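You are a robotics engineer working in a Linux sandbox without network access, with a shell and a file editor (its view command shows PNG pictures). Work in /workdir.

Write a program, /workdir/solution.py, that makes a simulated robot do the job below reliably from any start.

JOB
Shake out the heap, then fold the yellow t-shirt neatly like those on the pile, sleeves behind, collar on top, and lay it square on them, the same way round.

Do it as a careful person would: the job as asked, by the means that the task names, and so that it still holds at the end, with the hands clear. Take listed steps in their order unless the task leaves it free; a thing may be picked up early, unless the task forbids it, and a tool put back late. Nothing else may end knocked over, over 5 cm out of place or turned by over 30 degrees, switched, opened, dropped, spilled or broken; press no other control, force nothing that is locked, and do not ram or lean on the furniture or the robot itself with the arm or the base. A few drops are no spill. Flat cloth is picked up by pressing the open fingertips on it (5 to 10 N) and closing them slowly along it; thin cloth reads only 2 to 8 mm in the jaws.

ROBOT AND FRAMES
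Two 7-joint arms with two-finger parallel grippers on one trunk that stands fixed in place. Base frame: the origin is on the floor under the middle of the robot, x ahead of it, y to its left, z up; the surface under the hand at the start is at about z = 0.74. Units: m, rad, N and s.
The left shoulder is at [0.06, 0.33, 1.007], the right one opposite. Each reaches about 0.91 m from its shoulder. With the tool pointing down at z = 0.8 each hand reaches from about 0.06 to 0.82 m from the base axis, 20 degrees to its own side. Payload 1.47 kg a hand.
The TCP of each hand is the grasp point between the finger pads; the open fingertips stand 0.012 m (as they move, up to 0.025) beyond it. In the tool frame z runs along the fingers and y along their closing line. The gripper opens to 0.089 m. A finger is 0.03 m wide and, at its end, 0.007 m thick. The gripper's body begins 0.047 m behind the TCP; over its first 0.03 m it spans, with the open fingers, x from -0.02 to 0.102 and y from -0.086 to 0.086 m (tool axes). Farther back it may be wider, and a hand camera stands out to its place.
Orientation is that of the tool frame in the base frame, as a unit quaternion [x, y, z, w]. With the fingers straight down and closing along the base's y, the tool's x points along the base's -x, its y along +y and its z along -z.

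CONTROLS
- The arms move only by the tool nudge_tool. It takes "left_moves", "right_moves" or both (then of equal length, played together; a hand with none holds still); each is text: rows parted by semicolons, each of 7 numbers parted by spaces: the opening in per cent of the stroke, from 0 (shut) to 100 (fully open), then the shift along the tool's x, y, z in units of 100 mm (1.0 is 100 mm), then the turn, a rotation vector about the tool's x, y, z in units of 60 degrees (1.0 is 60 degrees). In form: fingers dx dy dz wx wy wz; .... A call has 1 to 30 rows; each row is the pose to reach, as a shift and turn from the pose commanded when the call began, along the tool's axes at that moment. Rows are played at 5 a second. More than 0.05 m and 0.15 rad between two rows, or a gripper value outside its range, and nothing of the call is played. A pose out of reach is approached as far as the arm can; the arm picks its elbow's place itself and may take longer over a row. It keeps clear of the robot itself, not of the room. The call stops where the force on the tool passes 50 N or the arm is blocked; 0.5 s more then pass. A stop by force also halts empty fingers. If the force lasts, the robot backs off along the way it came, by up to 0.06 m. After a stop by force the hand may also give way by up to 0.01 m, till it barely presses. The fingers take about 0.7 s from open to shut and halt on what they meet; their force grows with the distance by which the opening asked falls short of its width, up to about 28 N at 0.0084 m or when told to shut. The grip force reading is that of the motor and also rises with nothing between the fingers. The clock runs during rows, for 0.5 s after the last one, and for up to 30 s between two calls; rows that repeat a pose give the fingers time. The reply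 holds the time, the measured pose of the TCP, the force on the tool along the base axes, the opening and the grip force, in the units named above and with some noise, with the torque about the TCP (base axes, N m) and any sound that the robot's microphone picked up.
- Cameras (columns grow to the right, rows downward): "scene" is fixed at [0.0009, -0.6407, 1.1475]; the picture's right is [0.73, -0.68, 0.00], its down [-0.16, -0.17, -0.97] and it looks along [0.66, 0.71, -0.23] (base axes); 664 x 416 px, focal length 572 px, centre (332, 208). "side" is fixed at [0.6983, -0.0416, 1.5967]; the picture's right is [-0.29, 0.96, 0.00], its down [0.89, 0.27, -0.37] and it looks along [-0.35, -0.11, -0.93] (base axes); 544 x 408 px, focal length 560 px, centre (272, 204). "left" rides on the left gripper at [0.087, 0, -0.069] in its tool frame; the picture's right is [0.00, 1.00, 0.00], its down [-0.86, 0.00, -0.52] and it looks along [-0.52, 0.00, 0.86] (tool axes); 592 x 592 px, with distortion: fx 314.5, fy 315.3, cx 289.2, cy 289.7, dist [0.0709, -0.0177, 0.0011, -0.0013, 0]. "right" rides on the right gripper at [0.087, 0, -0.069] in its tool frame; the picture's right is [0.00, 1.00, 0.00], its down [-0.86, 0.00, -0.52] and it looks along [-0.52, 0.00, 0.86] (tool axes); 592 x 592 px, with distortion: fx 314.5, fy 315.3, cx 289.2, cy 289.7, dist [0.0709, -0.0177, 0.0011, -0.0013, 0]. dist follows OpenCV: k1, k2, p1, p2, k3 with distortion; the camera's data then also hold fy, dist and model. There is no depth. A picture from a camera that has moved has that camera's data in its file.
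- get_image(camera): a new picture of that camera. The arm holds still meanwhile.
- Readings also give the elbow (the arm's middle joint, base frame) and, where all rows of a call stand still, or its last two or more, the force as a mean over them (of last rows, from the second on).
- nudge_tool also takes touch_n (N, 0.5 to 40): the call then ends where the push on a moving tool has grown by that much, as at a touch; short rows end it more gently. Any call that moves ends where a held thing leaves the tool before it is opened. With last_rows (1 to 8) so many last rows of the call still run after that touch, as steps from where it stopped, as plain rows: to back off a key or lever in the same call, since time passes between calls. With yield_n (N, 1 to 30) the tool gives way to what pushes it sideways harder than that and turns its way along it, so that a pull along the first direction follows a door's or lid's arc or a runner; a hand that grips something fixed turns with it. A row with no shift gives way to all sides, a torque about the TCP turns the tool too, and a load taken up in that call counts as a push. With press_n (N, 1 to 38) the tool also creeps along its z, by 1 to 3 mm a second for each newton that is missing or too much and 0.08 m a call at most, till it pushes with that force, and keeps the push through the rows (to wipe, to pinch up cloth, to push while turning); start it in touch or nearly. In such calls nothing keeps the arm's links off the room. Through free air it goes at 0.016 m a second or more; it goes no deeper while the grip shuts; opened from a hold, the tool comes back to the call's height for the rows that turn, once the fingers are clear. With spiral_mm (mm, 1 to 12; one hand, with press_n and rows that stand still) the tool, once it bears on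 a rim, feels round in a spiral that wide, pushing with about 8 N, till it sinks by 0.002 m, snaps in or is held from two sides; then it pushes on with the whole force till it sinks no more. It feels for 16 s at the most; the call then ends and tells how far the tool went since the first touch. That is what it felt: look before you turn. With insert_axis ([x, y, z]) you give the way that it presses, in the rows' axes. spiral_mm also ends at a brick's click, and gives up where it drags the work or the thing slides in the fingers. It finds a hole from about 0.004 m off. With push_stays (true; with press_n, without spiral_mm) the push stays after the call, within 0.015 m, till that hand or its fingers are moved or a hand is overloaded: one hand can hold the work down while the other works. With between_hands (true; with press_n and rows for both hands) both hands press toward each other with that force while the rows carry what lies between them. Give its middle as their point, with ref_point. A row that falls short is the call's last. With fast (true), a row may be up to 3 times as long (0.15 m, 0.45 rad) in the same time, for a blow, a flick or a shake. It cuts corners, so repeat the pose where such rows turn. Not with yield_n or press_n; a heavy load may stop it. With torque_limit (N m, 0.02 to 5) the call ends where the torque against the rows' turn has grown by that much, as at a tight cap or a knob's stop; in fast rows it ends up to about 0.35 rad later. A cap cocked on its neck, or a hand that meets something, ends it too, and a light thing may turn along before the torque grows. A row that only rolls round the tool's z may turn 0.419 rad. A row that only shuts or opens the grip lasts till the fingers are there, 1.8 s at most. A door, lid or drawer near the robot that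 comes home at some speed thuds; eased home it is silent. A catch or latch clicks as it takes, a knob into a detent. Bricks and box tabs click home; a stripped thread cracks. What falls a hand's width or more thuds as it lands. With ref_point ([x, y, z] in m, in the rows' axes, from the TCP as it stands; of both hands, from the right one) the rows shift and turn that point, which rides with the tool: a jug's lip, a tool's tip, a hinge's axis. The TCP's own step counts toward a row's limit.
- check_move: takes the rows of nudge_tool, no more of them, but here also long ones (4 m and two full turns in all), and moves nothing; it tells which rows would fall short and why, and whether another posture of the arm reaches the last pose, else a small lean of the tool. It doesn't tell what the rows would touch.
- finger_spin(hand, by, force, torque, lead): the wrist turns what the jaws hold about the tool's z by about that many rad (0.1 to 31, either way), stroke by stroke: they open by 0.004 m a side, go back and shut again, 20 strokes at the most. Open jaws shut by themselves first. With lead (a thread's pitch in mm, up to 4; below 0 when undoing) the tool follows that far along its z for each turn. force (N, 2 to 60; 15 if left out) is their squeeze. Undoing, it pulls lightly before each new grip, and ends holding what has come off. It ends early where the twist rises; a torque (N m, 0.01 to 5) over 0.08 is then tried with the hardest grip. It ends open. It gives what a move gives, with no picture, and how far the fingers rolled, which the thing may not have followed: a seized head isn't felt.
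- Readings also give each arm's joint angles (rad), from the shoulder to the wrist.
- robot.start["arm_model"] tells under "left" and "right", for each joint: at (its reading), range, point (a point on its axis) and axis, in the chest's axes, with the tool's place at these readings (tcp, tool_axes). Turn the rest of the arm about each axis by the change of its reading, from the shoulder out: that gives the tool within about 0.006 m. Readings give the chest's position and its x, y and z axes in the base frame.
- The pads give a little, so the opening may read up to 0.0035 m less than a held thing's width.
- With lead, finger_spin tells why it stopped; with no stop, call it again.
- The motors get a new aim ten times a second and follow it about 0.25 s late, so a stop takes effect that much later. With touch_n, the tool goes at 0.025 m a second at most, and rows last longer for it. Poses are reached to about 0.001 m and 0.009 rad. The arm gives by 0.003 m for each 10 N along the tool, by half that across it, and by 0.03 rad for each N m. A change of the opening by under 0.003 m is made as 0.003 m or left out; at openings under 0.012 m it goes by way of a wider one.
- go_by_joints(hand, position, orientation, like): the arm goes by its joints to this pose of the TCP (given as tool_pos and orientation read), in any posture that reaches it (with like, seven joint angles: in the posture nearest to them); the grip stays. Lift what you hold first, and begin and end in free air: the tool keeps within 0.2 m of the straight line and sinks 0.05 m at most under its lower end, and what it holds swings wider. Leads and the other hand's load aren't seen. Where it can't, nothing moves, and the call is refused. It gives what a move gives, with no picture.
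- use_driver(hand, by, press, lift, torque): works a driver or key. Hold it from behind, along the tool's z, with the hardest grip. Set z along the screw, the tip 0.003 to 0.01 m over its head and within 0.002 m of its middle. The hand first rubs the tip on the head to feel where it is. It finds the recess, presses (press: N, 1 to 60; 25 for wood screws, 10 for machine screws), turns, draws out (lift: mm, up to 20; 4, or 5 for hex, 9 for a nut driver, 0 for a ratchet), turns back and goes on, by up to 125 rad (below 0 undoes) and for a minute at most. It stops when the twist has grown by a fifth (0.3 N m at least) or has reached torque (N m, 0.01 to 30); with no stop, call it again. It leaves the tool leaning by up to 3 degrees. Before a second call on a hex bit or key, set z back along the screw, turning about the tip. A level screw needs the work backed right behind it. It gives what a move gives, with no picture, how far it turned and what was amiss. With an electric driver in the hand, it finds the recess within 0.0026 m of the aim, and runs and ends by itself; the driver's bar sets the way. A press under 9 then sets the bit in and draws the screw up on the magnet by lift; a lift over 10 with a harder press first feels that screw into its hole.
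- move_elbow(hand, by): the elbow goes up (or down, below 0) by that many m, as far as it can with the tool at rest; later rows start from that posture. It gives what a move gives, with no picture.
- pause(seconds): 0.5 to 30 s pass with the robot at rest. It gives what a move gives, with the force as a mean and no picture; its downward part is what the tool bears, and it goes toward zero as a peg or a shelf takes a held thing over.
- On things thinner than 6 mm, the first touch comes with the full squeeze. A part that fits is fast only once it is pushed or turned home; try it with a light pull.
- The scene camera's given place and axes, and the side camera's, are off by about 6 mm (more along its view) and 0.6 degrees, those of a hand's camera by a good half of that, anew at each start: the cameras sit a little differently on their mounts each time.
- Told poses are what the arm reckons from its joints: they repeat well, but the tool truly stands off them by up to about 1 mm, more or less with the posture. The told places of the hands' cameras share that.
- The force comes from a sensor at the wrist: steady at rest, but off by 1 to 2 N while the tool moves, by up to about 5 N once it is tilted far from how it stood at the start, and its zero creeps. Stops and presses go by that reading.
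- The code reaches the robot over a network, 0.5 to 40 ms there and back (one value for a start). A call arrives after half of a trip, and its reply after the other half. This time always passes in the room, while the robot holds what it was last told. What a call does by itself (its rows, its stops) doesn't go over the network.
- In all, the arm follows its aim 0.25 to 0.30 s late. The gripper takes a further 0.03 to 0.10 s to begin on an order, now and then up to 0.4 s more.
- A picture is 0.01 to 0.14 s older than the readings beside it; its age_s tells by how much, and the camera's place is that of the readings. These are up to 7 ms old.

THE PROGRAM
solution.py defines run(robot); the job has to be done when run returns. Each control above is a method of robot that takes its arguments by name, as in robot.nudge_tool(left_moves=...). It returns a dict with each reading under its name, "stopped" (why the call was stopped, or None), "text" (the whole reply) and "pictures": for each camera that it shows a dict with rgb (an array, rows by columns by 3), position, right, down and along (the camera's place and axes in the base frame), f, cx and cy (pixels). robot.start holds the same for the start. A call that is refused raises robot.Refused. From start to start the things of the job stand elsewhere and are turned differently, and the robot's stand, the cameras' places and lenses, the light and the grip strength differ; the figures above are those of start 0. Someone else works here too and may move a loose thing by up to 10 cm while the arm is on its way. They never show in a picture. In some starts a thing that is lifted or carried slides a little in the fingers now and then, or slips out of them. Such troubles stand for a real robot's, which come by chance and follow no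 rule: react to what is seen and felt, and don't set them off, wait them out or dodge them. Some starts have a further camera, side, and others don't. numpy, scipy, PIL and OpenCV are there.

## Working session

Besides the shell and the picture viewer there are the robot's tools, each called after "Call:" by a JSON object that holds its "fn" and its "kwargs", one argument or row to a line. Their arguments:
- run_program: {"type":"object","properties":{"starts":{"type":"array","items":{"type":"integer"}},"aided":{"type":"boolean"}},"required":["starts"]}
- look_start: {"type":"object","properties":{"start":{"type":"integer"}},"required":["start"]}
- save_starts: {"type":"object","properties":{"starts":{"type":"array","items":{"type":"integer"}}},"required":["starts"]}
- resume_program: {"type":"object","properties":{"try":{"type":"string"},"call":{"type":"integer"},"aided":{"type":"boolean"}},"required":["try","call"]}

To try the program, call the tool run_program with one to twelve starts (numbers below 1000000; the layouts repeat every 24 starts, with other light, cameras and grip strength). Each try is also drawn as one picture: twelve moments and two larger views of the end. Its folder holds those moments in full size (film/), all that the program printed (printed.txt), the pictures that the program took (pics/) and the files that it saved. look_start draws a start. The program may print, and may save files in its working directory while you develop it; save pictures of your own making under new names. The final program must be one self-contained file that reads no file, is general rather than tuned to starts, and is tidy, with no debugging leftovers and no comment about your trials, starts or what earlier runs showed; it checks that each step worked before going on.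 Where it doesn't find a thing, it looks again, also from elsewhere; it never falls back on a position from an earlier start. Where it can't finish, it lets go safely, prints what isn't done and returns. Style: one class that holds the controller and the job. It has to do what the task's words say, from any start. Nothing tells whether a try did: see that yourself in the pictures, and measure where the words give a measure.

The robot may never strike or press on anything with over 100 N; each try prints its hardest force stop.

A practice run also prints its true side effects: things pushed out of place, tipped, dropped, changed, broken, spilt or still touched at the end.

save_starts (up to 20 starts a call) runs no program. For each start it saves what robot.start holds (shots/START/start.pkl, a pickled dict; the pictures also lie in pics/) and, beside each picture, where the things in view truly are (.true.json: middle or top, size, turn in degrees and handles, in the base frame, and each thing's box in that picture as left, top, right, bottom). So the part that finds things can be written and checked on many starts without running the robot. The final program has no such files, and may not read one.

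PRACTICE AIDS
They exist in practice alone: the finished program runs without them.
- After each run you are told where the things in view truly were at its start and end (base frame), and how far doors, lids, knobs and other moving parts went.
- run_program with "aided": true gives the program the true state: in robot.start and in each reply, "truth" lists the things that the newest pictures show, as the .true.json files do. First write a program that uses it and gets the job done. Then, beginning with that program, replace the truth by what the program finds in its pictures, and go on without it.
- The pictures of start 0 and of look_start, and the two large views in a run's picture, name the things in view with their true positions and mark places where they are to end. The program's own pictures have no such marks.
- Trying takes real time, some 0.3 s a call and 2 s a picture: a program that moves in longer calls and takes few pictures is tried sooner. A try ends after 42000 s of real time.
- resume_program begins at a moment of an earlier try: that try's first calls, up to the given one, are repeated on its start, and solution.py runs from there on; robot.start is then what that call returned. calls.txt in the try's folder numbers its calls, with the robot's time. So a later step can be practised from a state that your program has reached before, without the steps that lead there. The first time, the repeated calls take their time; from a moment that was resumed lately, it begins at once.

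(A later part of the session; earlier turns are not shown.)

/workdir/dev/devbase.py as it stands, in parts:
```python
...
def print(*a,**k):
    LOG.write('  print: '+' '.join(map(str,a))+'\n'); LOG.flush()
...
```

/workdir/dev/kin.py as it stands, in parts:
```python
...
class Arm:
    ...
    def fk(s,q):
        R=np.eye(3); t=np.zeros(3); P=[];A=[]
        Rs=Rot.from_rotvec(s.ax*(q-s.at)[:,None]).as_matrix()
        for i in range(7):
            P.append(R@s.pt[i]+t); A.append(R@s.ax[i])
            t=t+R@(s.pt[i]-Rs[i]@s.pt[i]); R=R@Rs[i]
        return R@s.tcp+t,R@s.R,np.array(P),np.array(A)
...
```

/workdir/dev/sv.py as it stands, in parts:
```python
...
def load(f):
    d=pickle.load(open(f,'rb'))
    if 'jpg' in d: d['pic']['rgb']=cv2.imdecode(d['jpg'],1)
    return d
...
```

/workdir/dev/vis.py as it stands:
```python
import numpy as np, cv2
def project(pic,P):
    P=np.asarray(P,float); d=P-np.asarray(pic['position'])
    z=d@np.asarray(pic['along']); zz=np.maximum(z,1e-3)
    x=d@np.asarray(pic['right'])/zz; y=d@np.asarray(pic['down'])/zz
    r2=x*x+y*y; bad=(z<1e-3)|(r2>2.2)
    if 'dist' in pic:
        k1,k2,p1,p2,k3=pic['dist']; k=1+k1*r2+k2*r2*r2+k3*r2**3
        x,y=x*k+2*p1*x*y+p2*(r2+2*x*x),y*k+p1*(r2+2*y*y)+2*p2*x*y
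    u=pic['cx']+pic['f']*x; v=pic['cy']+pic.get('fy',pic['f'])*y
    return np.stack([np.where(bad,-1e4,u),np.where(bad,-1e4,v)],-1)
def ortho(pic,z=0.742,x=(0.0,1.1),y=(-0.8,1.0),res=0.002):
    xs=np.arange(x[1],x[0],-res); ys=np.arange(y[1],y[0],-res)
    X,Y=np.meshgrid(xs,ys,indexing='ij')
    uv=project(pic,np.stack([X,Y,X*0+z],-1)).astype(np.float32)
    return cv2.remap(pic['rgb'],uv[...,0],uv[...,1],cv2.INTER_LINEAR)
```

View /workdir/v/m.png

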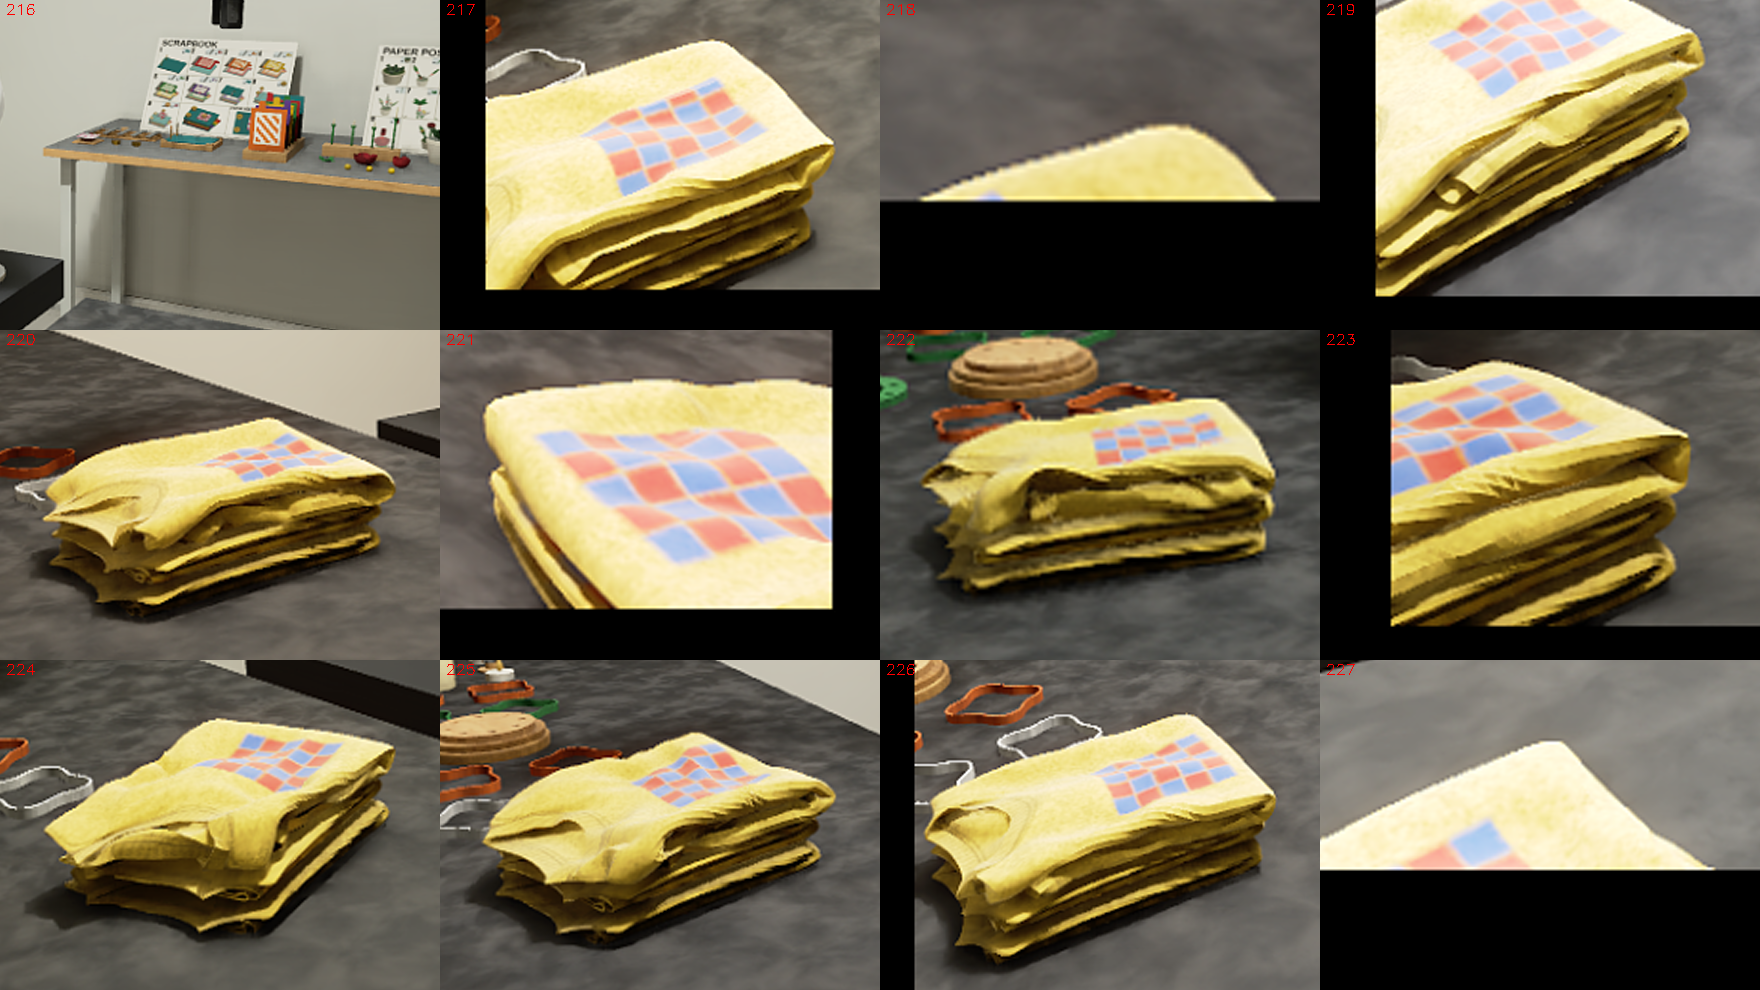

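Call:
{"fn": "run_program", "kwargs": {
  "starts": [228,229,230,231,232,233,234,235,236,237,238,239]
}}

```text
start 228: the program ran to its end; ended at 312 s after 165 calls; force stops 0; side effects: none; picture: runs/027_start228/film.png
truly, at the start (base frame, m): yellow painting t-shirt middle [0.63, -0.202, 0.772], its own corners (two of the hem, then the upper outer ends) [[0.706, -0.224, 0.741], [0.635, -0.207, 0.741], [0.617, -0.092, 0.741], [0.656, -0.293, 0.741]], the middle of its top edge [0.559, -0.152, 0.745], 20% lying open; folded yellow t-shirt middle [0.642, -0.446, 0.771], turned -73.0 degrees; folded yellow t-shirt middle [0.651, -0.435, 0.75], turned -76.0 degrees
truly, at the end (base frame, m): yellow painting t-shirt middle [0.625, -0.443, 0.797], its own corners (two of the hem, then the upper outer ends) [[0.654, -0.37, 0.783], [0.703, -0.462, 0.796], [0.648, -0.469, 0.802], [0.597, -0.38, 0.788]], the middle of its top edge [0.75, -0.408, 0.783], 30% lying open; white wavy ring middle [0.59, -0.668, 0.745], turned -38.0 degrees

start 229: the program ran to its end; ended at 319 s after 184 calls; force stops 0; side effects: none; picture: runs/027_start229/film.png
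truly, at the start (base frame, m): yellow painting t-shirt middle [0.56, -0.118, 0.772], its own corners (two of the hem, then the upper outer ends) [[0.637, -0.099, 0.741], [0.567, -0.121, 0.741], [0.493, -0.031, 0.741], [0.628, -0.184, 0.741]], the middle of its top edge [0.473, -0.112, 0.745], 20% lying open; folded yellow t-shirt middle [0.592, -0.341, 0.771], turned -105.0 degrees; folded yellow t-shirt middle [0.601, -0.34, 0.75], turned -107.0 degrees
truly, at the end (base frame, m): yellow painting t-shirt middle [0.577, -0.331, 0.795], its own corners (two of the hem, then the upper outer ends) [[0.658, -0.313, 0.79], [0.635, -0.371, 0.79], [0.574, -0.366, 0.795], [0.578, -0.288, 0.792]], the middle of its top edge [0.692, -0.369, 0.783], 28% lying open; folded yellow t-shirt middle [0.592, -0.341, 0.771], turned -105.0 degrees

start 230: the program ran to its end; ended at 321 s after 175 calls; force stops 0; side effects: none; picture: runs/027_start230/film.png
truly, at the start (base frame, m): yellow painting t-shirt middle [0.596, 0.122, 0.772], its own corners (two of the hem, then the upper outer ends) [[0.671, 0.097, 0.741], [0.601, 0.117, 0.741], [0.587, 0.233, 0.741], [0.618, 0.031, 0.741]], the middle of its top edge [0.526, 0.174, 0.745], 21% lying open; folded yellow t-shirt middle [0.762, -0.161, 0.771], turned -61.0 degrees; white wavy ring middle [0.59, -0.368, 0.745], turned -38.0 degrees; folded yellow t-shirt middle [0.768, -0.157, 0.75], turned -64.0 degrees
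truly, at the end (base frame, m): yellow painting t-shirt middle [0.75, -0.163, 0.796], its own corners (two of the hem, then the upper outer ends) [[0.799, -0.112, 0.791], [0.812, -0.154, 0.79], [0.743, -0.11, 0.791], [0.78, -0.14, 0.797]], the middle of its top edge [0.844, -0.101, 0.783], 26% lying open; white wavy ring middle [0.59, -0.368, 0.745], turned -38.0 degrees; orange wavy ring middle [0.59, -0.493, 0.745], turned -97.0 degrees

start 231: the program ran to its end; ended at 293 s after 159 calls; force stops 0; side effects: none; picture: runs/027_start231/film.png
truly, at the start (base frame, m): yellow painting t-shirt middle [0.457, -0.018, 0.772], its own corners (two of the hem, then the upper outer ends) [[0.532, -0.046, 0.741], [0.462, -0.024, 0.741], [0.453, 0.092, 0.741], [0.476, -0.111, 0.741]], the middle of its top edge [0.39, 0.036, 0.745], 20% lying open; folded yellow t-shirt middle [0.656, -0.321, 0.771], turned -89.0 degrees; folded yellow t-shirt middle [0.666, -0.316, 0.75], turned -91.0 degrees
truly, at the end (base frame, m): yellow painting t-shirt middle [0.647, -0.326, 0.795], its own corners (two of the hem, then the upper outer ends) [[0.724, -0.298, 0.792], [0.717, -0.349, 0.79], [0.651, -0.305, 0.797], [0.66, -0.347, 0.806]], the middle of its top edge [0.759, -0.322, 0.783], 27% lying open; white wavy ring middle [0.54, -0.517, 0.745], turned -38.0 degrees

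start 232: the program ran to its end; ended at 328 s after 183 calls; force stops 0; side effects: none; picture: runs/027_start232/film.png
truly, at the start (base frame, m): yellow painting t-shirt middle [0.587, -0.023, 0.772], its own corners (two of the hem, then the upper outer ends) [[0.658, 0.013, 0.741], [0.595, -0.023, 0.741], [0.502, 0.049, 0.741], [0.668, -0.071, 0.741]], the middle of its top edge [0.501, -0.035, 0.745], 20% lying open; folded yellow t-shirt middle [0.58, -0.237, 0.771], turned -72.0 degrees; folded yellow t-shirt middle [0.589, -0.226, 0.75], turned -75.0 degrees; white wavy ring middle [0.59, -0.467, 0.745], turned -38.0 degrees
truly, at the end (base frame, m): yellow painting t-shirt middle [0.569, -0.242, 0.795], its own corners (two of the hem, then the upper outer ends) [[0.639, -0.195, 0.791], [0.649, -0.248, 0.794], [0.575, -0.215, 0.794], [0.571, -0.211, 0.799]], the middle of its top edge [0.669, -0.209, 0.783], 27% lying open; folded yellow t-shirt middle [0.58, -0.237, 0.771], turned -72.0 degrees; white wavy ring middle [0.59, -0.467, 0.745], turned -38.0 degrees

start 233: the program ran to its end; ended at 316 s after 169 calls; force stops 0; side effects: none; picture: runs/027_start233/film.png
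truly, at the start (base frame, m): yellow painting t-shirt middle [0.525, -0.017, 0.772], its own corners (two of the hem, then the upper outer ends) [[0.604, -0.023, 0.741], [0.531, -0.021, 0.741], [0.489, 0.088, 0.741], [0.569, -0.1, 0.741]], the middle of its top edge [0.445, 0.017, 0.745], 21% lying open; folded yellow t-shirt middle [0.621, -0.286, 0.771], turned -108.0 degrees; folded yellow t-shirt middle [0.63, -0.284, 0.75], turned -110.0 degrees; white wavy ring middle [0.59, -0.517, 0.745], turned -38.0 degrees; white wavy ring middle [0.71, -0.517, 0.745], turned -83.0 degrees; orange wavy ring middle [0.59, -0.642, 0.745], turned -97.0 degrees
truly, at the end (base frame, m): yellow painting t-shirt middle [0.606, -0.288, 0.796], its own corners (two of the hem, then the upper outer ends) [[0.694, -0.28, 0.797], [0.681, -0.334, 0.795], [0.569, -0.335, 0.793], [0.593, -0.282, 0.786]], the middle of its top edge [0.71, -0.328, 0.783], 27% lying open

start 234: the program ran to its end; ended at 314 s after 171 calls; force stops 0; side effects: none; picture: runs/027_start234/film.png
truly, at the start (base frame, m): yellow painting t-shirt middle [0.47, 0.065, 0.772], its own corners (two of the hem, then the upper outer ends) [[0.548, 0.081, 0.741], [0.477, 0.063, 0.741], [0.408, 0.157, 0.741], [0.535, -0.003, 0.741]], the middle of its top edge [0.384, 0.076, 0.745], 20% lying open; folded yellow t-shirt middle [0.692, -0.214, 0.771], turned -80.0 degrees
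truly, at the end (base frame, m): yellow painting t-shirt middle [0.677, -0.217, 0.795], its own corners (two of the hem, then the upper outer ends) [[0.746, -0.179, 0.792], [0.755, -0.237, 0.793], [0.677, -0.227, 0.794], [0.688, -0.179, 0.795]], the middle of its top edge [0.791, -0.205, 0.783], 27% lying open; white wavy ring middle [0.54, -0.417, 0.745], turned -38.0 degrees; orange wavy ring middle [0.54, -0.542, 0.745], turned -97.0 degrees

start 235: the program ran to its end; ended at 312 s after 167 calls; force stops 0; side effects: none; picture: runs/027_start235/film.png
truly, at the start (base frame, m): yellow painting t-shirt middle [0.544, 0.034, 0.772], its own corners (two of the hem, then the upper outer ends) [[0.621, 0.015, 0.741], [0.55, 0.029, 0.741], [0.526, 0.143, 0.741], [0.574, -0.055, 0.741]], the middle of its top edge [0.471, 0.08, 0.745], 21% lying open; folded yellow t-shirt middle [0.742, -0.193, 0.771], turned -94.0 degrees; folded yellow t-shirt middle [0.752, -0.193, 0.75], turned -96.0 degrees; white wavy ring middle [0.64, -0.417, 0.745], turned -38.0 degrees
truly, at the end (base frame, m): yellow painting t-shirt middle [0.73, -0.19, 0.796], its own corners (two of the hem, then the upper outer ends) [[0.798, -0.163, 0.792], [0.8, -0.216, 0.794], [0.727, -0.214, 0.796], [0.744, -0.177, 0.798]], the middle of its top edge [0.847, -0.19, 0.783], 27% lying open

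start 236: the program ran to its end; ended at 294 s after 160 calls; force stops 0; side effects: none; picture: runs/027_start236/film.png
truly, at the start (base frame, m): yellow painting t-shirt middle [0.472, 0.013, 0.772], its own corners (two of the hem, then the upper outer ends) [[0.55, 0.027, 0.741], [0.479, 0.011, 0.741], [0.411, 0.106, 0.741], [0.536, -0.056, 0.741]], the middle of its top edge [0.386, 0.026, 0.745], 20% lying open; folded yellow t-shirt middle [0.544, -0.257, 0.771], turned -123.0 degrees; folded yellow t-shirt middle [0.552, -0.255, 0.75], turned -126.0 degrees
truly, at the end (base frame, m): yellow painting t-shirt middle [0.53, -0.247, 0.796], its own corners (two of the hem, then the upper outer ends) [[0.591, -0.271, 0.79], [0.57, -0.304, 0.796], [0.519, -0.269, 0.792], [0.542, -0.244, 0.796]], the middle of its top edge [0.629, -0.313, 0.783], 27% lying open; white wavy ring middle [0.54, -0.468, 0.745], turned -38.0 degrees; folded yellow t-shirt middle [0.544, -0.257, 0.771], turned -123.0 degrees; folded yellow t-shirt middle [0.552, -0.255, 0.75], turned -126.0 degrees

start 237: the program ran to its end; ended at 310 s after 167 calls; force stops 0; side effects: none; picture: runs/027_start237/film.png
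truly, at the start (base frame, m): yellow painting t-shirt middle [0.63, -0.032, 0.772], its own corners (two of the hem, then the upper outer ends) [[0.709, -0.039, 0.741], [0.636, -0.036, 0.741], [0.596, 0.074, 0.741], [0.672, -0.116, 0.741]], the middle of its top edge [0.55, 0.004, 0.745], 21% lying open; folded yellow t-shirt middle [0.612, -0.27, 0.771], turned -95.0 degrees; folded yellow t-shirt middle [0.622, -0.273, 0.75], turned -98.0 degrees; white wavy ring middle [0.59, -0.467, 0.745], turned -38.0 degrees
truly, at the end (base frame, m): yellow painting t-shirt middle [0.594, -0.265, 0.796], its own corners (two of the hem, then the upper outer ends) [[0.664, -0.244, 0.791], [0.662, -0.291, 0.791], [0.571, -0.306, 0.791], [0.613, -0.241, 0.794]], the middle of its top edge [0.71, -0.278, 0.783], 27% lying open; folded yellow t-shirt middle [0.612, -0.27, 0.771], turned -95.0 degrees

start 238: the program ran to its end; ended at 311 s after 169 calls; force stops 0; side effects: none; picture: runs/027_start238/film.png
truly, at the start (base frame, m): yellow painting t-shirt middle [0.495, -0.027, 0.772], its own corners (two of the hem, then the upper outer ends) [[0.573, -0.034, 0.741], [0.501, -0.031, 0.741], [0.461, 0.079, 0.741], [0.537, -0.111, 0.741]], the middle of its top edge [0.415, 0.009, 0.745], 20% lying open; folded yellow t-shirt middle [0.765, -0.224, 0.771], turned -91.0 degrees
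truly, at the end (base frame, m): yellow painting t-shirt middle [0.752, -0.223, 0.797], its own corners (two of the hem, then the upper outer ends) [[0.83, -0.182, 0.801], [0.826, -0.248, 0.796], [0.74, -0.259, 0.797], [0.754, -0.215, 0.8]], the middle of its top edge [0.856, -0.223, 0.783], 26% lying open

start 239: the program ran to its end; ended at 292 s after 158 calls; force stops 0; side effects: none; picture: runs/027_start239/film.png
truly, at the start (base frame, m): yellow painting t-shirt middle [0.576, -0.004, 0.772], its own corners (two of the hem, then the upper outer ends) [[0.655, 0.003, 0.741], [0.583, -0.008, 0.741], [0.524, 0.093, 0.741], [0.633, -0.079, 0.741]], the middle of its top edge [0.492, 0.016, 0.745], 20% lying open; folded yellow t-shirt middle [0.58, -0.322, 0.771], turned -107.0 degrees; folded yellow t-shirt middle [0.589, -0.321, 0.75], turned -109.0 degrees
truly, at the end (base frame, m): yellow painting t-shirt middle [0.563, -0.314, 0.797], its own corners (two of the hem, then the upper outer ends) [[0.635, -0.335, 0.792], [0.623, -0.355, 0.793], [0.558, -0.31, 0.801], [0.568, -0.281, 0.794]], the middle of its top edge [0.675, -0.342, 0.783], 25% lying open; folded yellow t-shirt middle [0.58, -0.322, 0.771], turned -107.0 degrees
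```

```bash
cd /workdir; cat runs/027_start*/printed.txt; python3 dev/ev.py 027
```

```text
228 pics 7 beyond nominal: collar 0.006 fold 0.002 left 0.024 right 0.004 print off 0.024 0.007 fill 0.82 ang 2
229 pics 7 beyond nominal: collar 0.002 fold 0.007 left 0.005 right 0.003 print off 0.016 0.002 fill 0.92 ang -2
230 pics 7 beyond nominal: collar 0.002 fold -0.002 left 0.001 right 0.003 print off 0.013 0.007 fill 0.90 ang 6
231 pics 7 beyond nominal: collar 0.004 fold -0.002 left -0.008 right 0.010 print off 0.017 -0.001 fill 0.92 ang -2
232 pics 7 beyond nominal: collar -0.005 fold 0.004 left -0.002 right 0.010 print off 0.008 0.003 fill 0.91 ang -1
233 pics 7 beyond nominal: collar -0.000 fold -0.001 left -0.003 right 0.006 print off 0.008 -0.007 fill 0.88 ang -7
234 pics 7 beyond nominal: collar -0.000 fold 0.006 left -0.004 right 0.000 print off 0.011 -0.001 fill 0.90 ang -2
235 pics 7 beyond nominal: collar 0.001 fold 0.003 left 0.003 right 0.001 print off 0.018 0.004 fill 0.88 ang 5
236 pics 7 beyond nominal: collar -0.000 fold 0.005 left -0.004 right 0.000 print off 0.014 -0.002 fill 0.90 ang -0
237 pics 7 beyond nominal: collar -0.006 fold 0.004 left -0.002 right -0.002 print off 0.011 -0.001 fill 0.90 ang 0
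238 pics 7 beyond nominal: collar -0.007 fold 0.002 left 0.001 right 0.006 print off 0.017 -0.002 fill 0.87 ang -3
239 pics 7 beyond nominal: collar -0.005 fold 0.006 left -0.004 right -0.003 print off 0.007 0.007 fill 0.84 ang 3
```

View /workdir/v/m.png

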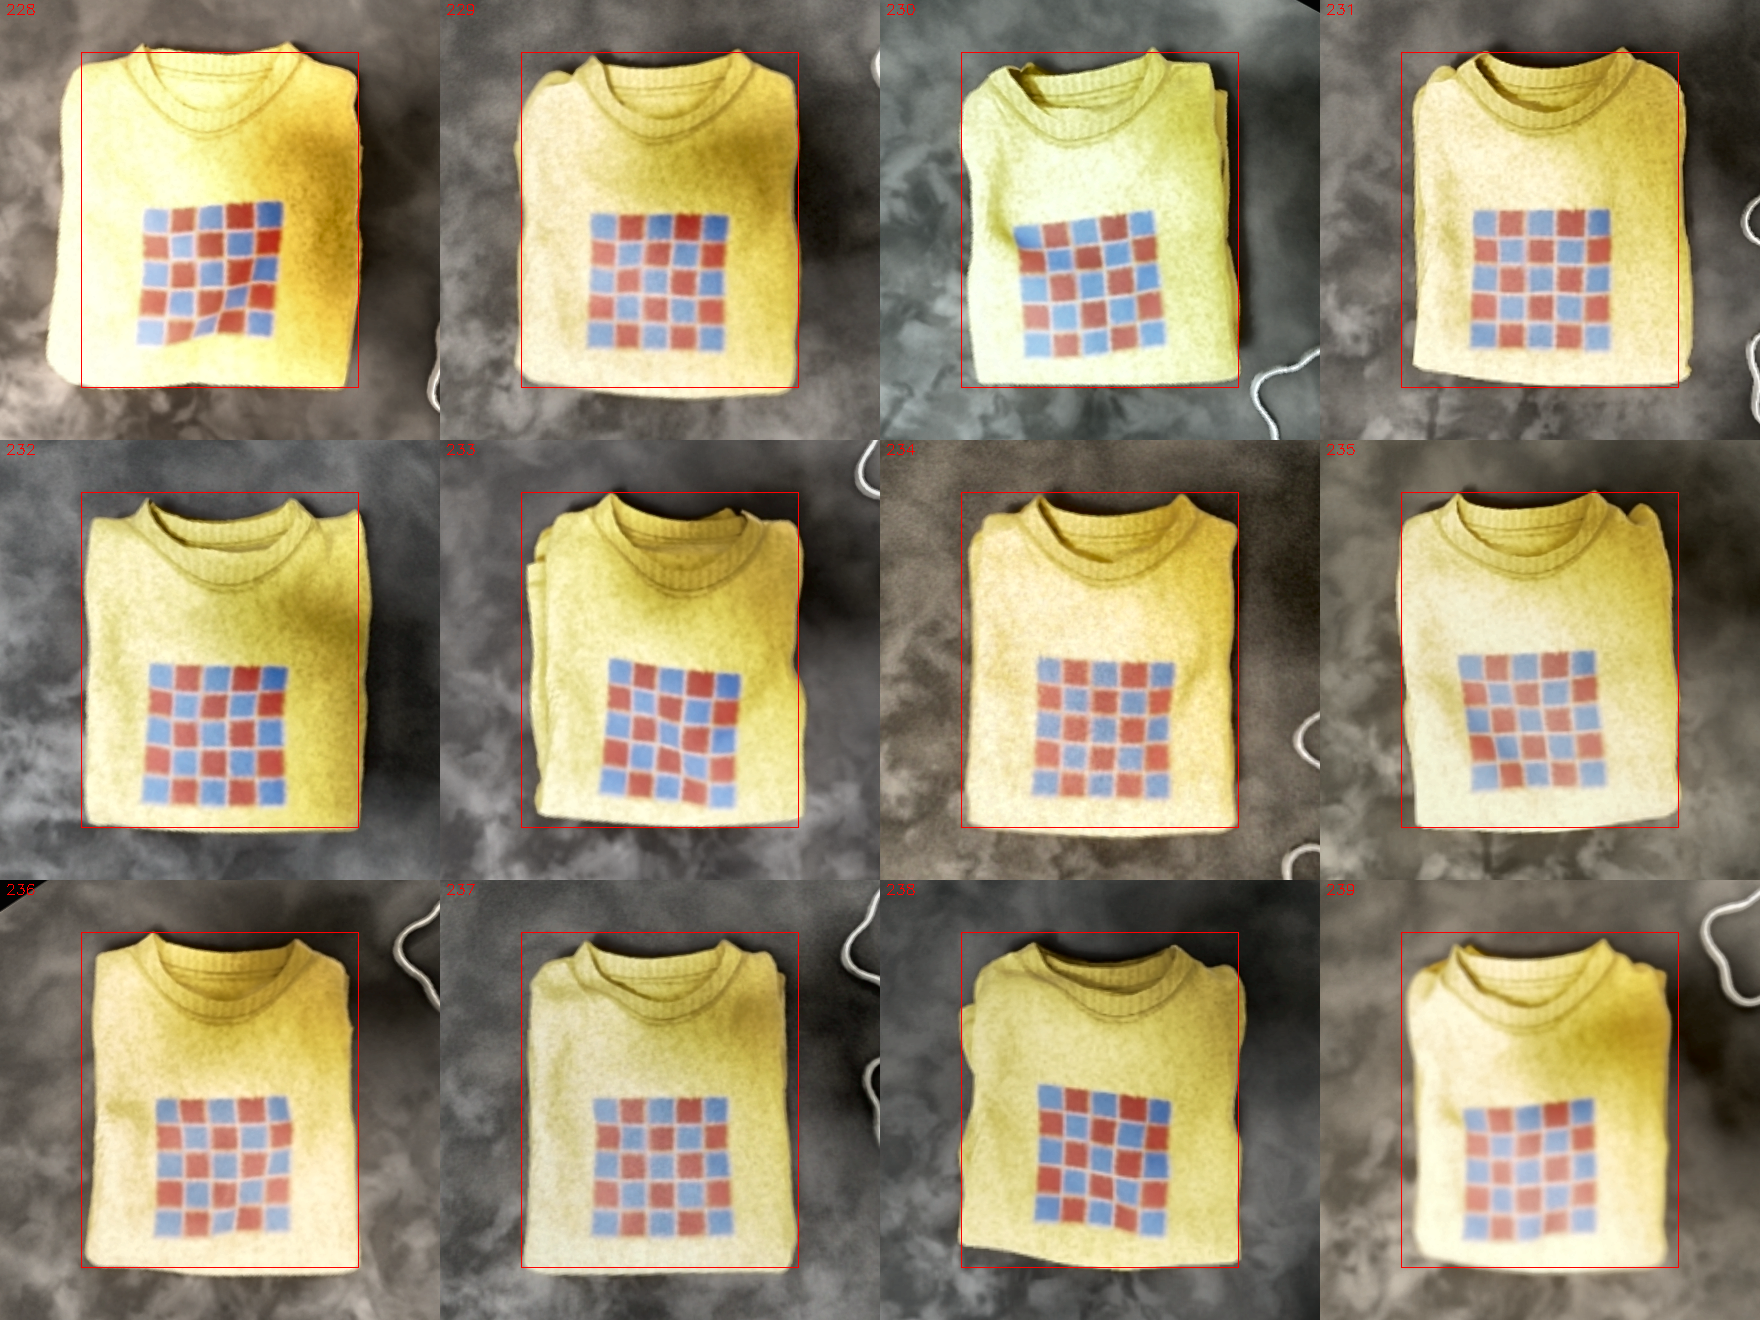

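```bash
cd /workdir && grep -n get_image runs/027_start228/calls.txt | tail -5; tail -24 runs/027_start228/calls.txt | tr '\n' ';'; ls runs/027_start228/pics/*.png | tail -5; python3 - <<'E'
import sys,glob,json; sys.path.insert(0,'dev')
import numpy as np,cv2
from kin import Arm
from vis import ortho
a=Arm('left'); best=0
for q4 in np.arange(a.rng[3,0],1.2,0.02):
    q=np.array([0,0.5,0,q4,0,1.0,0]); x,R,P,A=a.fk(q)
    # wrist centre: point on axis 5 nearest axis 6; shoulder: on axis 1 nearest axis 2
    def near(i,j):
        n=np.cross(A[j],np.cross(A[i],A[j])); return P[i]+A[i]*((P[j]-P[i])@n)/(A[i]@n)
    d=np.linalg.norm(near(4,5)-near(0,1))
    if round(q4*50)%5==0: print('%.2f %.4f'%(q4,d),end='; ')
print(a.rng[3])
def pic(f):
    p={k:(np.array(v) if isinstance(v,list) else v) for k,v in json.load(open(f)).items()}; p['rgb']=cv2.imread(f[:-4]+'png'); return p
fs=sorted(glob.glob('runs/027_start228/pics/*_left.json'))[-3:]
ims=[ortho(pic(f),0.75,(0.24,0.8),(-0.26,0.16),0.001) for f in fs]
ims=[cv2.resize(i,(420,560)) for i in ims]
cv2.imwrite('v/m.png',np.hstack(ims))
E
grep -n "print: shift" -A9 runs/024_start204/log.txt | cut -c1-220; grep -n "pic left turned" runs/024_start204/log.txt runs/023_start180/log.txt | cut -c1-80
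```

```text
113:113 213.2 s get_image
127:127 243.7 s get_image
142:142 270.0 s get_image
146:146 276.7 s get_image
163:163 309.9 s get_image
142 270.0 s get_image;143 272.7 s go_by_joints;144 274.8 s go_by_joints;145 276.7 s nudge_tool;146 276.7 s get_image;147 278.5 s go_by_joints;148 280.8 s go_by_joints;149 281.5 s nudge_tool;150 283.5 s nudge_tool;151 284.8 s nudge_tool;152 286.2 s nudge_tool;153 289.4 s nudge_tool;154 291.7 s nudge_tool;155 295.1 s nudge_tool;156 297.8 s nudge_tool;157 299.8 s nudge_tool;158 301.1 s nudge_tool;159 303.2 s nudge_tool;160 306.1 s go_by_joints;161 308.7 s go_by_joints;162 309.9 s nudge_tool;163 309.9 s get_image;164 311.4 s go_by_joints;165 312.2 s nudge_tool;runs/027_start228/pics/139_left.png
runs/027_start228/pics/155_left.png
runs/027_start228/pics/172_left.png
runs/027_start228/pics/177_right.png
runs/027_start228/pics/196_right.png
0.01 0.6365; 0.11 0.6419; 0.21 0.6458; 0.31 0.6481; 0.41 0.6488; 0.51 0.6479; 0.61 0.6453; 0.71 0.6412; 0.81 0.6355; 0.91 0.6281; 1.01 0.6193; 1.11 0.6089; [-0.05236  3.15905]
162:  print: shift 0.04
163-[149 287.3|3925]   . nudge 10  L[0.406 0.024 0.964] F[0.3, -0.8, -0.2] g0.0076/14 q(0.1 -0.3 0.5 2.5 0.6 0.5 0.1) R[0.392 -0.118 0.964] F[0.0, 0.8, -0.5] g0.0068/13 q(0.0 -0.6 0.5 2.7 0.7 0.6 0.1)
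164-[150 290.4|4042]   . nudge 13  L[0.539 -0.357 0.949] F[0.8, -0.6, -0.2] g0.0072/14 q(0.9 1.1 0.3 0.8 -0.6 0.8 1.6) R[0.581 -0.496 0.958] F[-0.3, 0.6, -0.3] g0.0068/13 q(-0.3 0.3 -0.2 1.7 0.6 1.2 -1.0)
165-[151 290.4|4044]   pic scene hang [0.597 -0.385 0.930 0.609 -0.437 0.929 0.550 -0.488 0.911 0.542 -0.402 0.902] [0.639 -0.396 0.908] 0.21 0.965 [0.448 -0.373 0.512 -0.534 0.672 -0.476 0.597 -0.314]
166-[152 293.2|4154]   . nudge 10  L[0.612 -0.331 0.814] F[0.1, -0.5, 0.0] g0.0072/14 q(0.8 1.3 0.2 0.8 -0.7 0.3 1.6) R[0.659 -0.472 0.825] F[-0.1, 0.1, 0.6] g0.0068/14 q(-0.3 0.7 -0.1 1.6 0.7 1.0 -1.1)
167-[153 295.1|4243]   . nudge 5  L[0.604 -0.303 0.864] F[-0.1, -0.2, -0.4] g0.0353/0 q(0.7 1.1 0.2 1.1 -0.8 0.3 1.8)
168-[154 296.7|4312]   . nudge 5  R[0.670 -0.510 0.825] F[0.0, 1.1, -0.1] g0.0068/14 q(-0.3 0.8 -0.1 1.4 0.7 1.1 -1.1)
169-[155 298.4|4353]   . nudge 5  R[0.679 -0.540 0.875] F[-0.2, -0.2, -0.3] g0.0357/0 q(-0.4 0.8 -0.1 1.2 0.6 1.3 -1.0)
170-[156 301.3|4358]   . go_by 1 {'hand': 'left', 'like': '[-0.521 0.300 0.000 1.800 0.000 1.100 -0.121]'} L[0.359 0.502 1.104] F[0.1, 0.4, -0.4] g0.0353/0 q(-0.5 -0.4 -0.0 2.1 -0.0 1.5 -0.1)
171-[157 302.9|4360]   . go_by 1 {'hand': 'right', 'like': '[-0.249 0.300 0.000 1.800 0.000 1.100 -0.249]'} R[0.574 -0.445 1.132] F[-0.1, -0.3, -0.2] g0.0357/0 q(-0.2 -0.0 -0.0 1.7 0.1 1.3 -0.3)
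runs/024_start204/log.txt:148:[137 265.6|3609]   pic left turned [0.508 -0.036 0
runs/023_start180/log.txt:145:[137 257.2|3298]   pic left turned [0.527 -0.037 0
```

```bash
cd /workdir && cmp solution.py dev/clean_026.py && wc -l solution.py src/*.py && ls
```

```text
  1109 solution.py
    64 src/head.py
   656 src/job.py
   159 src/motion.py
   226 src/see.py
     4 src/tail.py
  2218 total
__pycache__
dev
log.txt
pics
runs
shots
solution.py
src
start0
v
```

View /workdir/v/m.png

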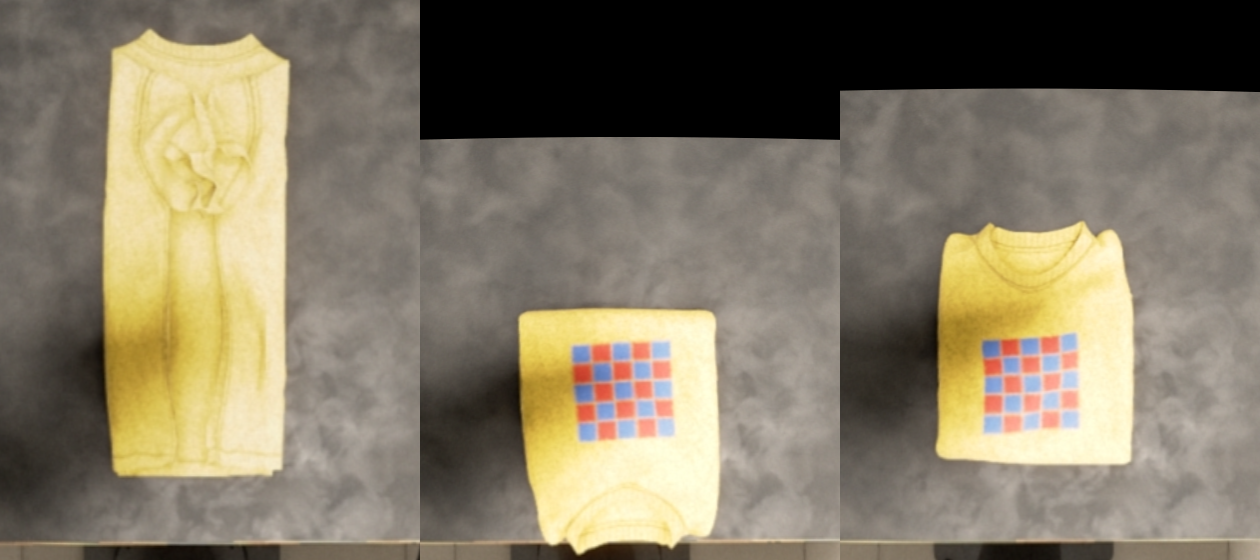

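```bash
cd /workdir && cat src/head.py src/motion.py
```

```text
"""Shake out a t-shirt, fold it like those on the pile and lay it square on them."""
import itertools
from types import SimpleNamespace

import cv2
import numpy as np
from scipy.spatial.transform import Rotation

HANDS = ('left', 'right')
SIDE = {'left': 1.0, 'right': -1.0}
SHOULDER = {'left': np.array([0.06, 0.33, 1.007]), 'right': np.array([0.06, -0.33, 1.007])}
UP = np.array([0.0, 0.0, 1.0])
TABLE = 0.74
TIP = 0.0245            # from the TCP to the ends of the nearly shut fingers
WRIST = 0.272           # from the fingertips back to the wrist
WRIST_OFFSET = 0.076    # the wrist joint stands this far beside the tool's axis
ARM = 0.635             # the greatest distance from shoulder to wrist that is used
ROLL = 2.5              # the greatest turn of the hand from its camera facing away from the shoulder
STROKE = 0.00089        # the gap for each per cent of opening
SPAN = 0.068            # from the middle of the strip to each hand that takes a shoulder, at most
ENDS = np.array([0.21, 0.79])   # dragged at one of these shares of its length, the strip turns about the other
OVERLAP = 0.074         # the shoulders are carried this far beyond the hem, as the fold's bend takes up cloth
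LOFT = 0.012            # the pile is this much longer and wider than its top
CATCH = 0.042           # how much of the packet's side each hand gathers
SHARE = 0.57            # where the packet is held, as a share of its length from the fold
PITCH = 0.2             # how far the hands tip the carried packet toward its fold
HOVER = 0.87            # the fingertips cross the table at this height at least
QUICK = 0.6             # the speed in free air
CELL = 0.002            # plan views: the size of a cell and the corner of cell (0, 0)
ORIGIN = np.array([0.0, -1.0])
GRID = (560, 1000)
FAR_EDGE = 1.0
# Where the hands' cameras look over the table from: x, y to each side, and a shift of both.
OUTLOOKS = ((0.53, 0.24, 0.0), (0.6, 0.22, -0.12), (0.5, 0.24, 0.14), (0.44, 0.36, 0.0))
# The path of a fold: the share of the way and the height as a share of its length.
ARC = ((0.08, 0.08), (0.28, 0.23), (0.5, 0.28), (0.75, 0.19), (0.93, 0.05), (1.0, 0.0))
# The path that lays the hanging shirt out: the place along the working area and the height.
LAY = ((0.51, 1.2), (0.42, 1.14), (0.28, 0.98), (0.12, 0.81), (0.05, 0.765), (0.024, 0.752))
# The part of a hand's picture that the open gripper leaves free, in shares of width and height.
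WINDOW = [(0.003, 0.003), (0.997, 0.003), (0.997, 0.74), (0.76, 0.545), (0.65, 0.545), (0.65, 0.85),
          (0.33, 0.85), (0.33, 0.545), (0.22, 0.545), (0.003, 0.74)]


class ShirtFolder:
    """Controller and job.

    A hand's pose is an array [x, y, z, yaw, lean x, lean y, opening]: the place of the
    fingertips, the bearing (rad) of the side that carries the camera, the way and the angle
    by which the fingers lean from straight down, and the opening in per cent.
    """

    def __init__(self, robot):
        self.robot = robot
        self.reading = robot.start
        self.near_edge, self.left_edge = 0.0, 1.0
        self.pile, self.pile_top = None, TABLE + 0.042
        self.area = SimpleNamespace(origin=np.array([0.3, 0.0]), up=np.array([1.0, 0.0]))
        self.view = self.mask = self.facing = self.splay = None
        self.camera_error = dict.fromkeys(HANDS, 0j)
        self.aim = {}
        for hand in HANDS:
            gap = self.reading[hand + '_finger_gap']
            self.aim[hand] = self.measured(hand, 0.0 if gap < 0.012 else min(100.0, gap / 0.00088))

    # ---- geometry ----

    @staticmethod
    def heading(angle):
        return np.array([np.cos(angle), np.sin(angle)])

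    @staticmethod
    def bearing(vector):
        return float(np.arctan2(vector[1], vector[0]))

    @staticmethod
    def unit(vector):
        return np.asarray(vector, float) / max(np.linalg.norm(vector), 1e-9)

    @staticmethod
    def across(vector):
        """The vector turned a quarter to the left."""
        return np.array([-vector[1], vector[0]])

    @staticmethod
    def wrap(angle):
        return (angle + np.pi) % (2 * np.pi) - np.pi

    @staticmethod
    def attitude(pose):
        return (Rotation.from_rotvec([pose[5], -pose[4], 0.0]) * Rotation.from_rotvec(UP * pose[3])
                * Rotation.from_quat([1, 0, 0, 0]))

    def outward(self, hand, place):
        return self.unit(np.asarray(place[:2]) - SHOULDER[hand][:2])

    @staticmethod
    def stretch(hand, poses):
        """The distance from shoulder to wrist at a pose, or at each of several."""
        angle = np.linalg.norm(poses[..., 4:6], axis=-1, keepdims=True)
        fingers = np.concatenate([np.sinc(angle / np.pi) * poses[..., 4:6], -np.cos(angle)], -1)
        span = poses[..., :3] - WRIST * fingers - SHOULDER[hand]
        along = (span * fingers).sum(-1)
        return np.hypot(along, np.linalg.norm(span - along[..., None] * fingers, axis=-1) - WRIST_OFFSET)

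    def within_reach(self, hand, pose):
        """The pose, leaning outward as the arm needs it to get there, and drawn in where that won't do."""
        if self.stretch(hand, pose) <= ARM:
            return pose
        out = self.outward(hand, pose)
        for _ in range(6):
            poses = pose + np.outer(np.arange(0, 1.5, 0.005), np.r_[0, 0, 0, 0, out, 0])
            stretch = self.stretch(hand, poses)
            enough = np.argmax(np.r_[(stretch[:-1] <= ARM) | (np.diff(stretch) > -0.0002), True])
            if stretch[enough] <= ARM + 0.0005:
                break
            pose = pose - np.r_[(stretch[enough] - ARM) * out, 0, 0, 0, 0, 0]
        return poses[enough]

    def pose(self, hand, place, z, yaw=None, lean=(0.0, 0.0), opening=None):
        """A pose, with its yaw kept to what the last joint can take."""
        out = self.bearing(self.outward(hand, place))
        yaw = out + np.clip((self.aim[hand][3] if yaw is None else yaw) - out, -ROLL, ROLL)
        if opening is None:
            opening = self.aim[hand][6]
        return np.array([place[0], place[1], z, yaw, lean[0], lean[1], opening], float)

    def measured(self, hand, opening):
        turn = Rotation.from_quat(self.reading[hand + '_orientation'])
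        fingers = turn.apply(UP)
        tip = np.array(self.reading[hand + '_tool_pos']) + TIP * fingers
        lean = self.unit(fingers[:2]) * np.arccos(np.clip(-fingers[2], -1, 1))
        camera = (Rotation.from_rotvec([-lean[1], lean[0], 0.0]) * turn).apply([1, 0, 0])
        rough = self.bearing(self.outward(hand, tip)) + SIDE[hand] * self.reading[hand + '_joint angles'][6]
        return np.r_[tip, rough + self.wrap(self.bearing(camera) - rough), lean, opening]

    # ---- motion ----

    def play(self, rows, **options):
        """Play a list of poses for each hand; False where the robot did not get through."""
        count = len(next(iter(rows.values())))
        done = 0
        while done < count:
            turns = [max(abs(poses[i][3] - self.aim[hand][3]) for hand, poses in rows.items())
                     for i in range(done, min(done + 30, count))]
            end = done + max(1, len(list(itertools.takewhile(lambda turn: turn < 2.8, turns))))
            moves = {hand + '_moves': self.spell(hand, poses[done:end]) for hand, poses in rows.items()}
            self.reading = self.robot.nudge_tool(**moves, **options)
            cut = bool(self.reading['stopped']) or 'short by' in self.reading['text']
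            for hand, poses in rows.items():
                seen = self.measured(hand, poses[end - 1][6])
                settled = np.linalg.norm(seen[:3] - poses[end - 1][:3]) < 0.0025
                self.aim[hand] = seen if cut or settled or 'press_n' in options else poses[end - 1].copy()
            if cut:
                return False
            done = end
        return True

    def spell(self, hand, poses):
        """Poses as rows of nudge_tool."""
        start = self.attitude(self.aim[hand])
        origin = self.aim[hand][:3] - start.apply(UP * TIP)
        rows = []
        for pose in poses:
            turn = self.attitude(pose)
            shift = start.inv().apply(pose[:3] - turn.apply(UP * TIP) - origin) / 0.1
            twist = (start.inv() * turn).as_rotvec() / (np.pi / 3)
            rows.append(' '.join(f'{value:.4f}' for value in (np.clip(pose[6], 0, 100), *shift, *twist)))
        return '; '.join(rows)

    def move(self, ways, speed=0.22, dwell=0, **options):
        """Move the hands together through their waypoints, at a speed in m/s."""
        fast = speed > 0.24
        turn_step = 0.4 if fast else 0.135
        ways = {hand: [way] if isinstance(way, np.ndarray) else way for hand, way in ways.items()}
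        last = {hand: self.aim[hand] for hand in ways}
        rows = {hand: [] for hand in ways}
        for index in range(max(len(way) for way in ways.values())):
            goal = {hand: self.within_reach(hand, way[min(index, len(way) - 1)]) for hand, way in ways.items()}
            legs = {hand: np.array([last[hand]] + [self.within_reach(hand, pose) for pose in
                                                   np.linspace(last[hand], goal[hand], 21)[1:]]) for hand in ways}
            steps = np.max([self.step_sizes(leg, speed / 5, turn_step) for leg in legs.values()], axis=0)
            progress = np.r_[0, np.cumsum(steps + 1e-6)]
            marks = np.linspace(0, progress[-1], int(np.ceil(progress[-1])) + 1)[1:]
            for hand, leg in legs.items():
                rows[hand] += list(np.array([np.interp(marks, progress, column) for column in leg.T]).T)
            last = goal
        rows = {hand: poses + poses[-1:] * dwell for hand, poses in rows.items()}
        return self.play(rows, **({'fast': True} if fast else {}), **options)

    @staticmethod
    def step_sizes(poses, shift, turn):
        """The steps between these poses, as shares of what a row may do."""
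        steps = np.diff(poses, axis=0)
        turns = np.linalg.norm(steps[:, 3:6], axis=1) + 0.4 * np.linalg.norm(poses[1:, 4:6], axis=1) * np.minimum(
            np.abs(steps[:, 3]), np.linalg.norm(steps[:, 4:6], axis=1))
        return np.maximum(np.linalg.norm(steps[:, :3], axis=1) / shift, turns / turn)

    def swing(self, hand, pose):
        """Take an arm by its joints through free air to a pose, with its elbow up; False where there is no way."""
        pose = self.within_reach(hand, pose)
        turn = self.attitude(pose)
        out = self.bearing(self.outward(hand, pose[:3] - turn.apply(UP * WRIST)))
        like = [-SIDE[hand] * out, 0.3, 0.0, 1.8, 0.0, 1.1, SIDE[hand] * (pose[3] - out)]
        try:
            self.reading = self.robot.go_by_joints(hand=hand, position=(pose[:3] - turn.apply(UP * TIP)).tolist(),
                                                   orientation=turn.as_quat().tolist(), like=[float(angle) for angle in like])
        except self.robot.Refused:
            return False
        self.aim[hand] = self.measured(hand, self.aim[hand][6])
        return not self.reading['stopped']

    def shifted(self, hand, shift=(0.0, 0.0, 0.0), opening=None):
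        pose = self.aim[hand].copy()
        pose[:3] += shift
        if opening is not None:
            pose[6] = opening
        return pose

    def viewpoint(self, hand, place, height, lean, yaw=0.0):
        """The pose that has the hand's camera over a place, with the fingers out of the way."""
        pose = self.pose(hand, place, height, yaw, lean * self.heading(yaw), 100.0)
        pose[:3] -= self.attitude(pose).apply([0.087, 0.0, -0.069 - TIP])
        return pose
```

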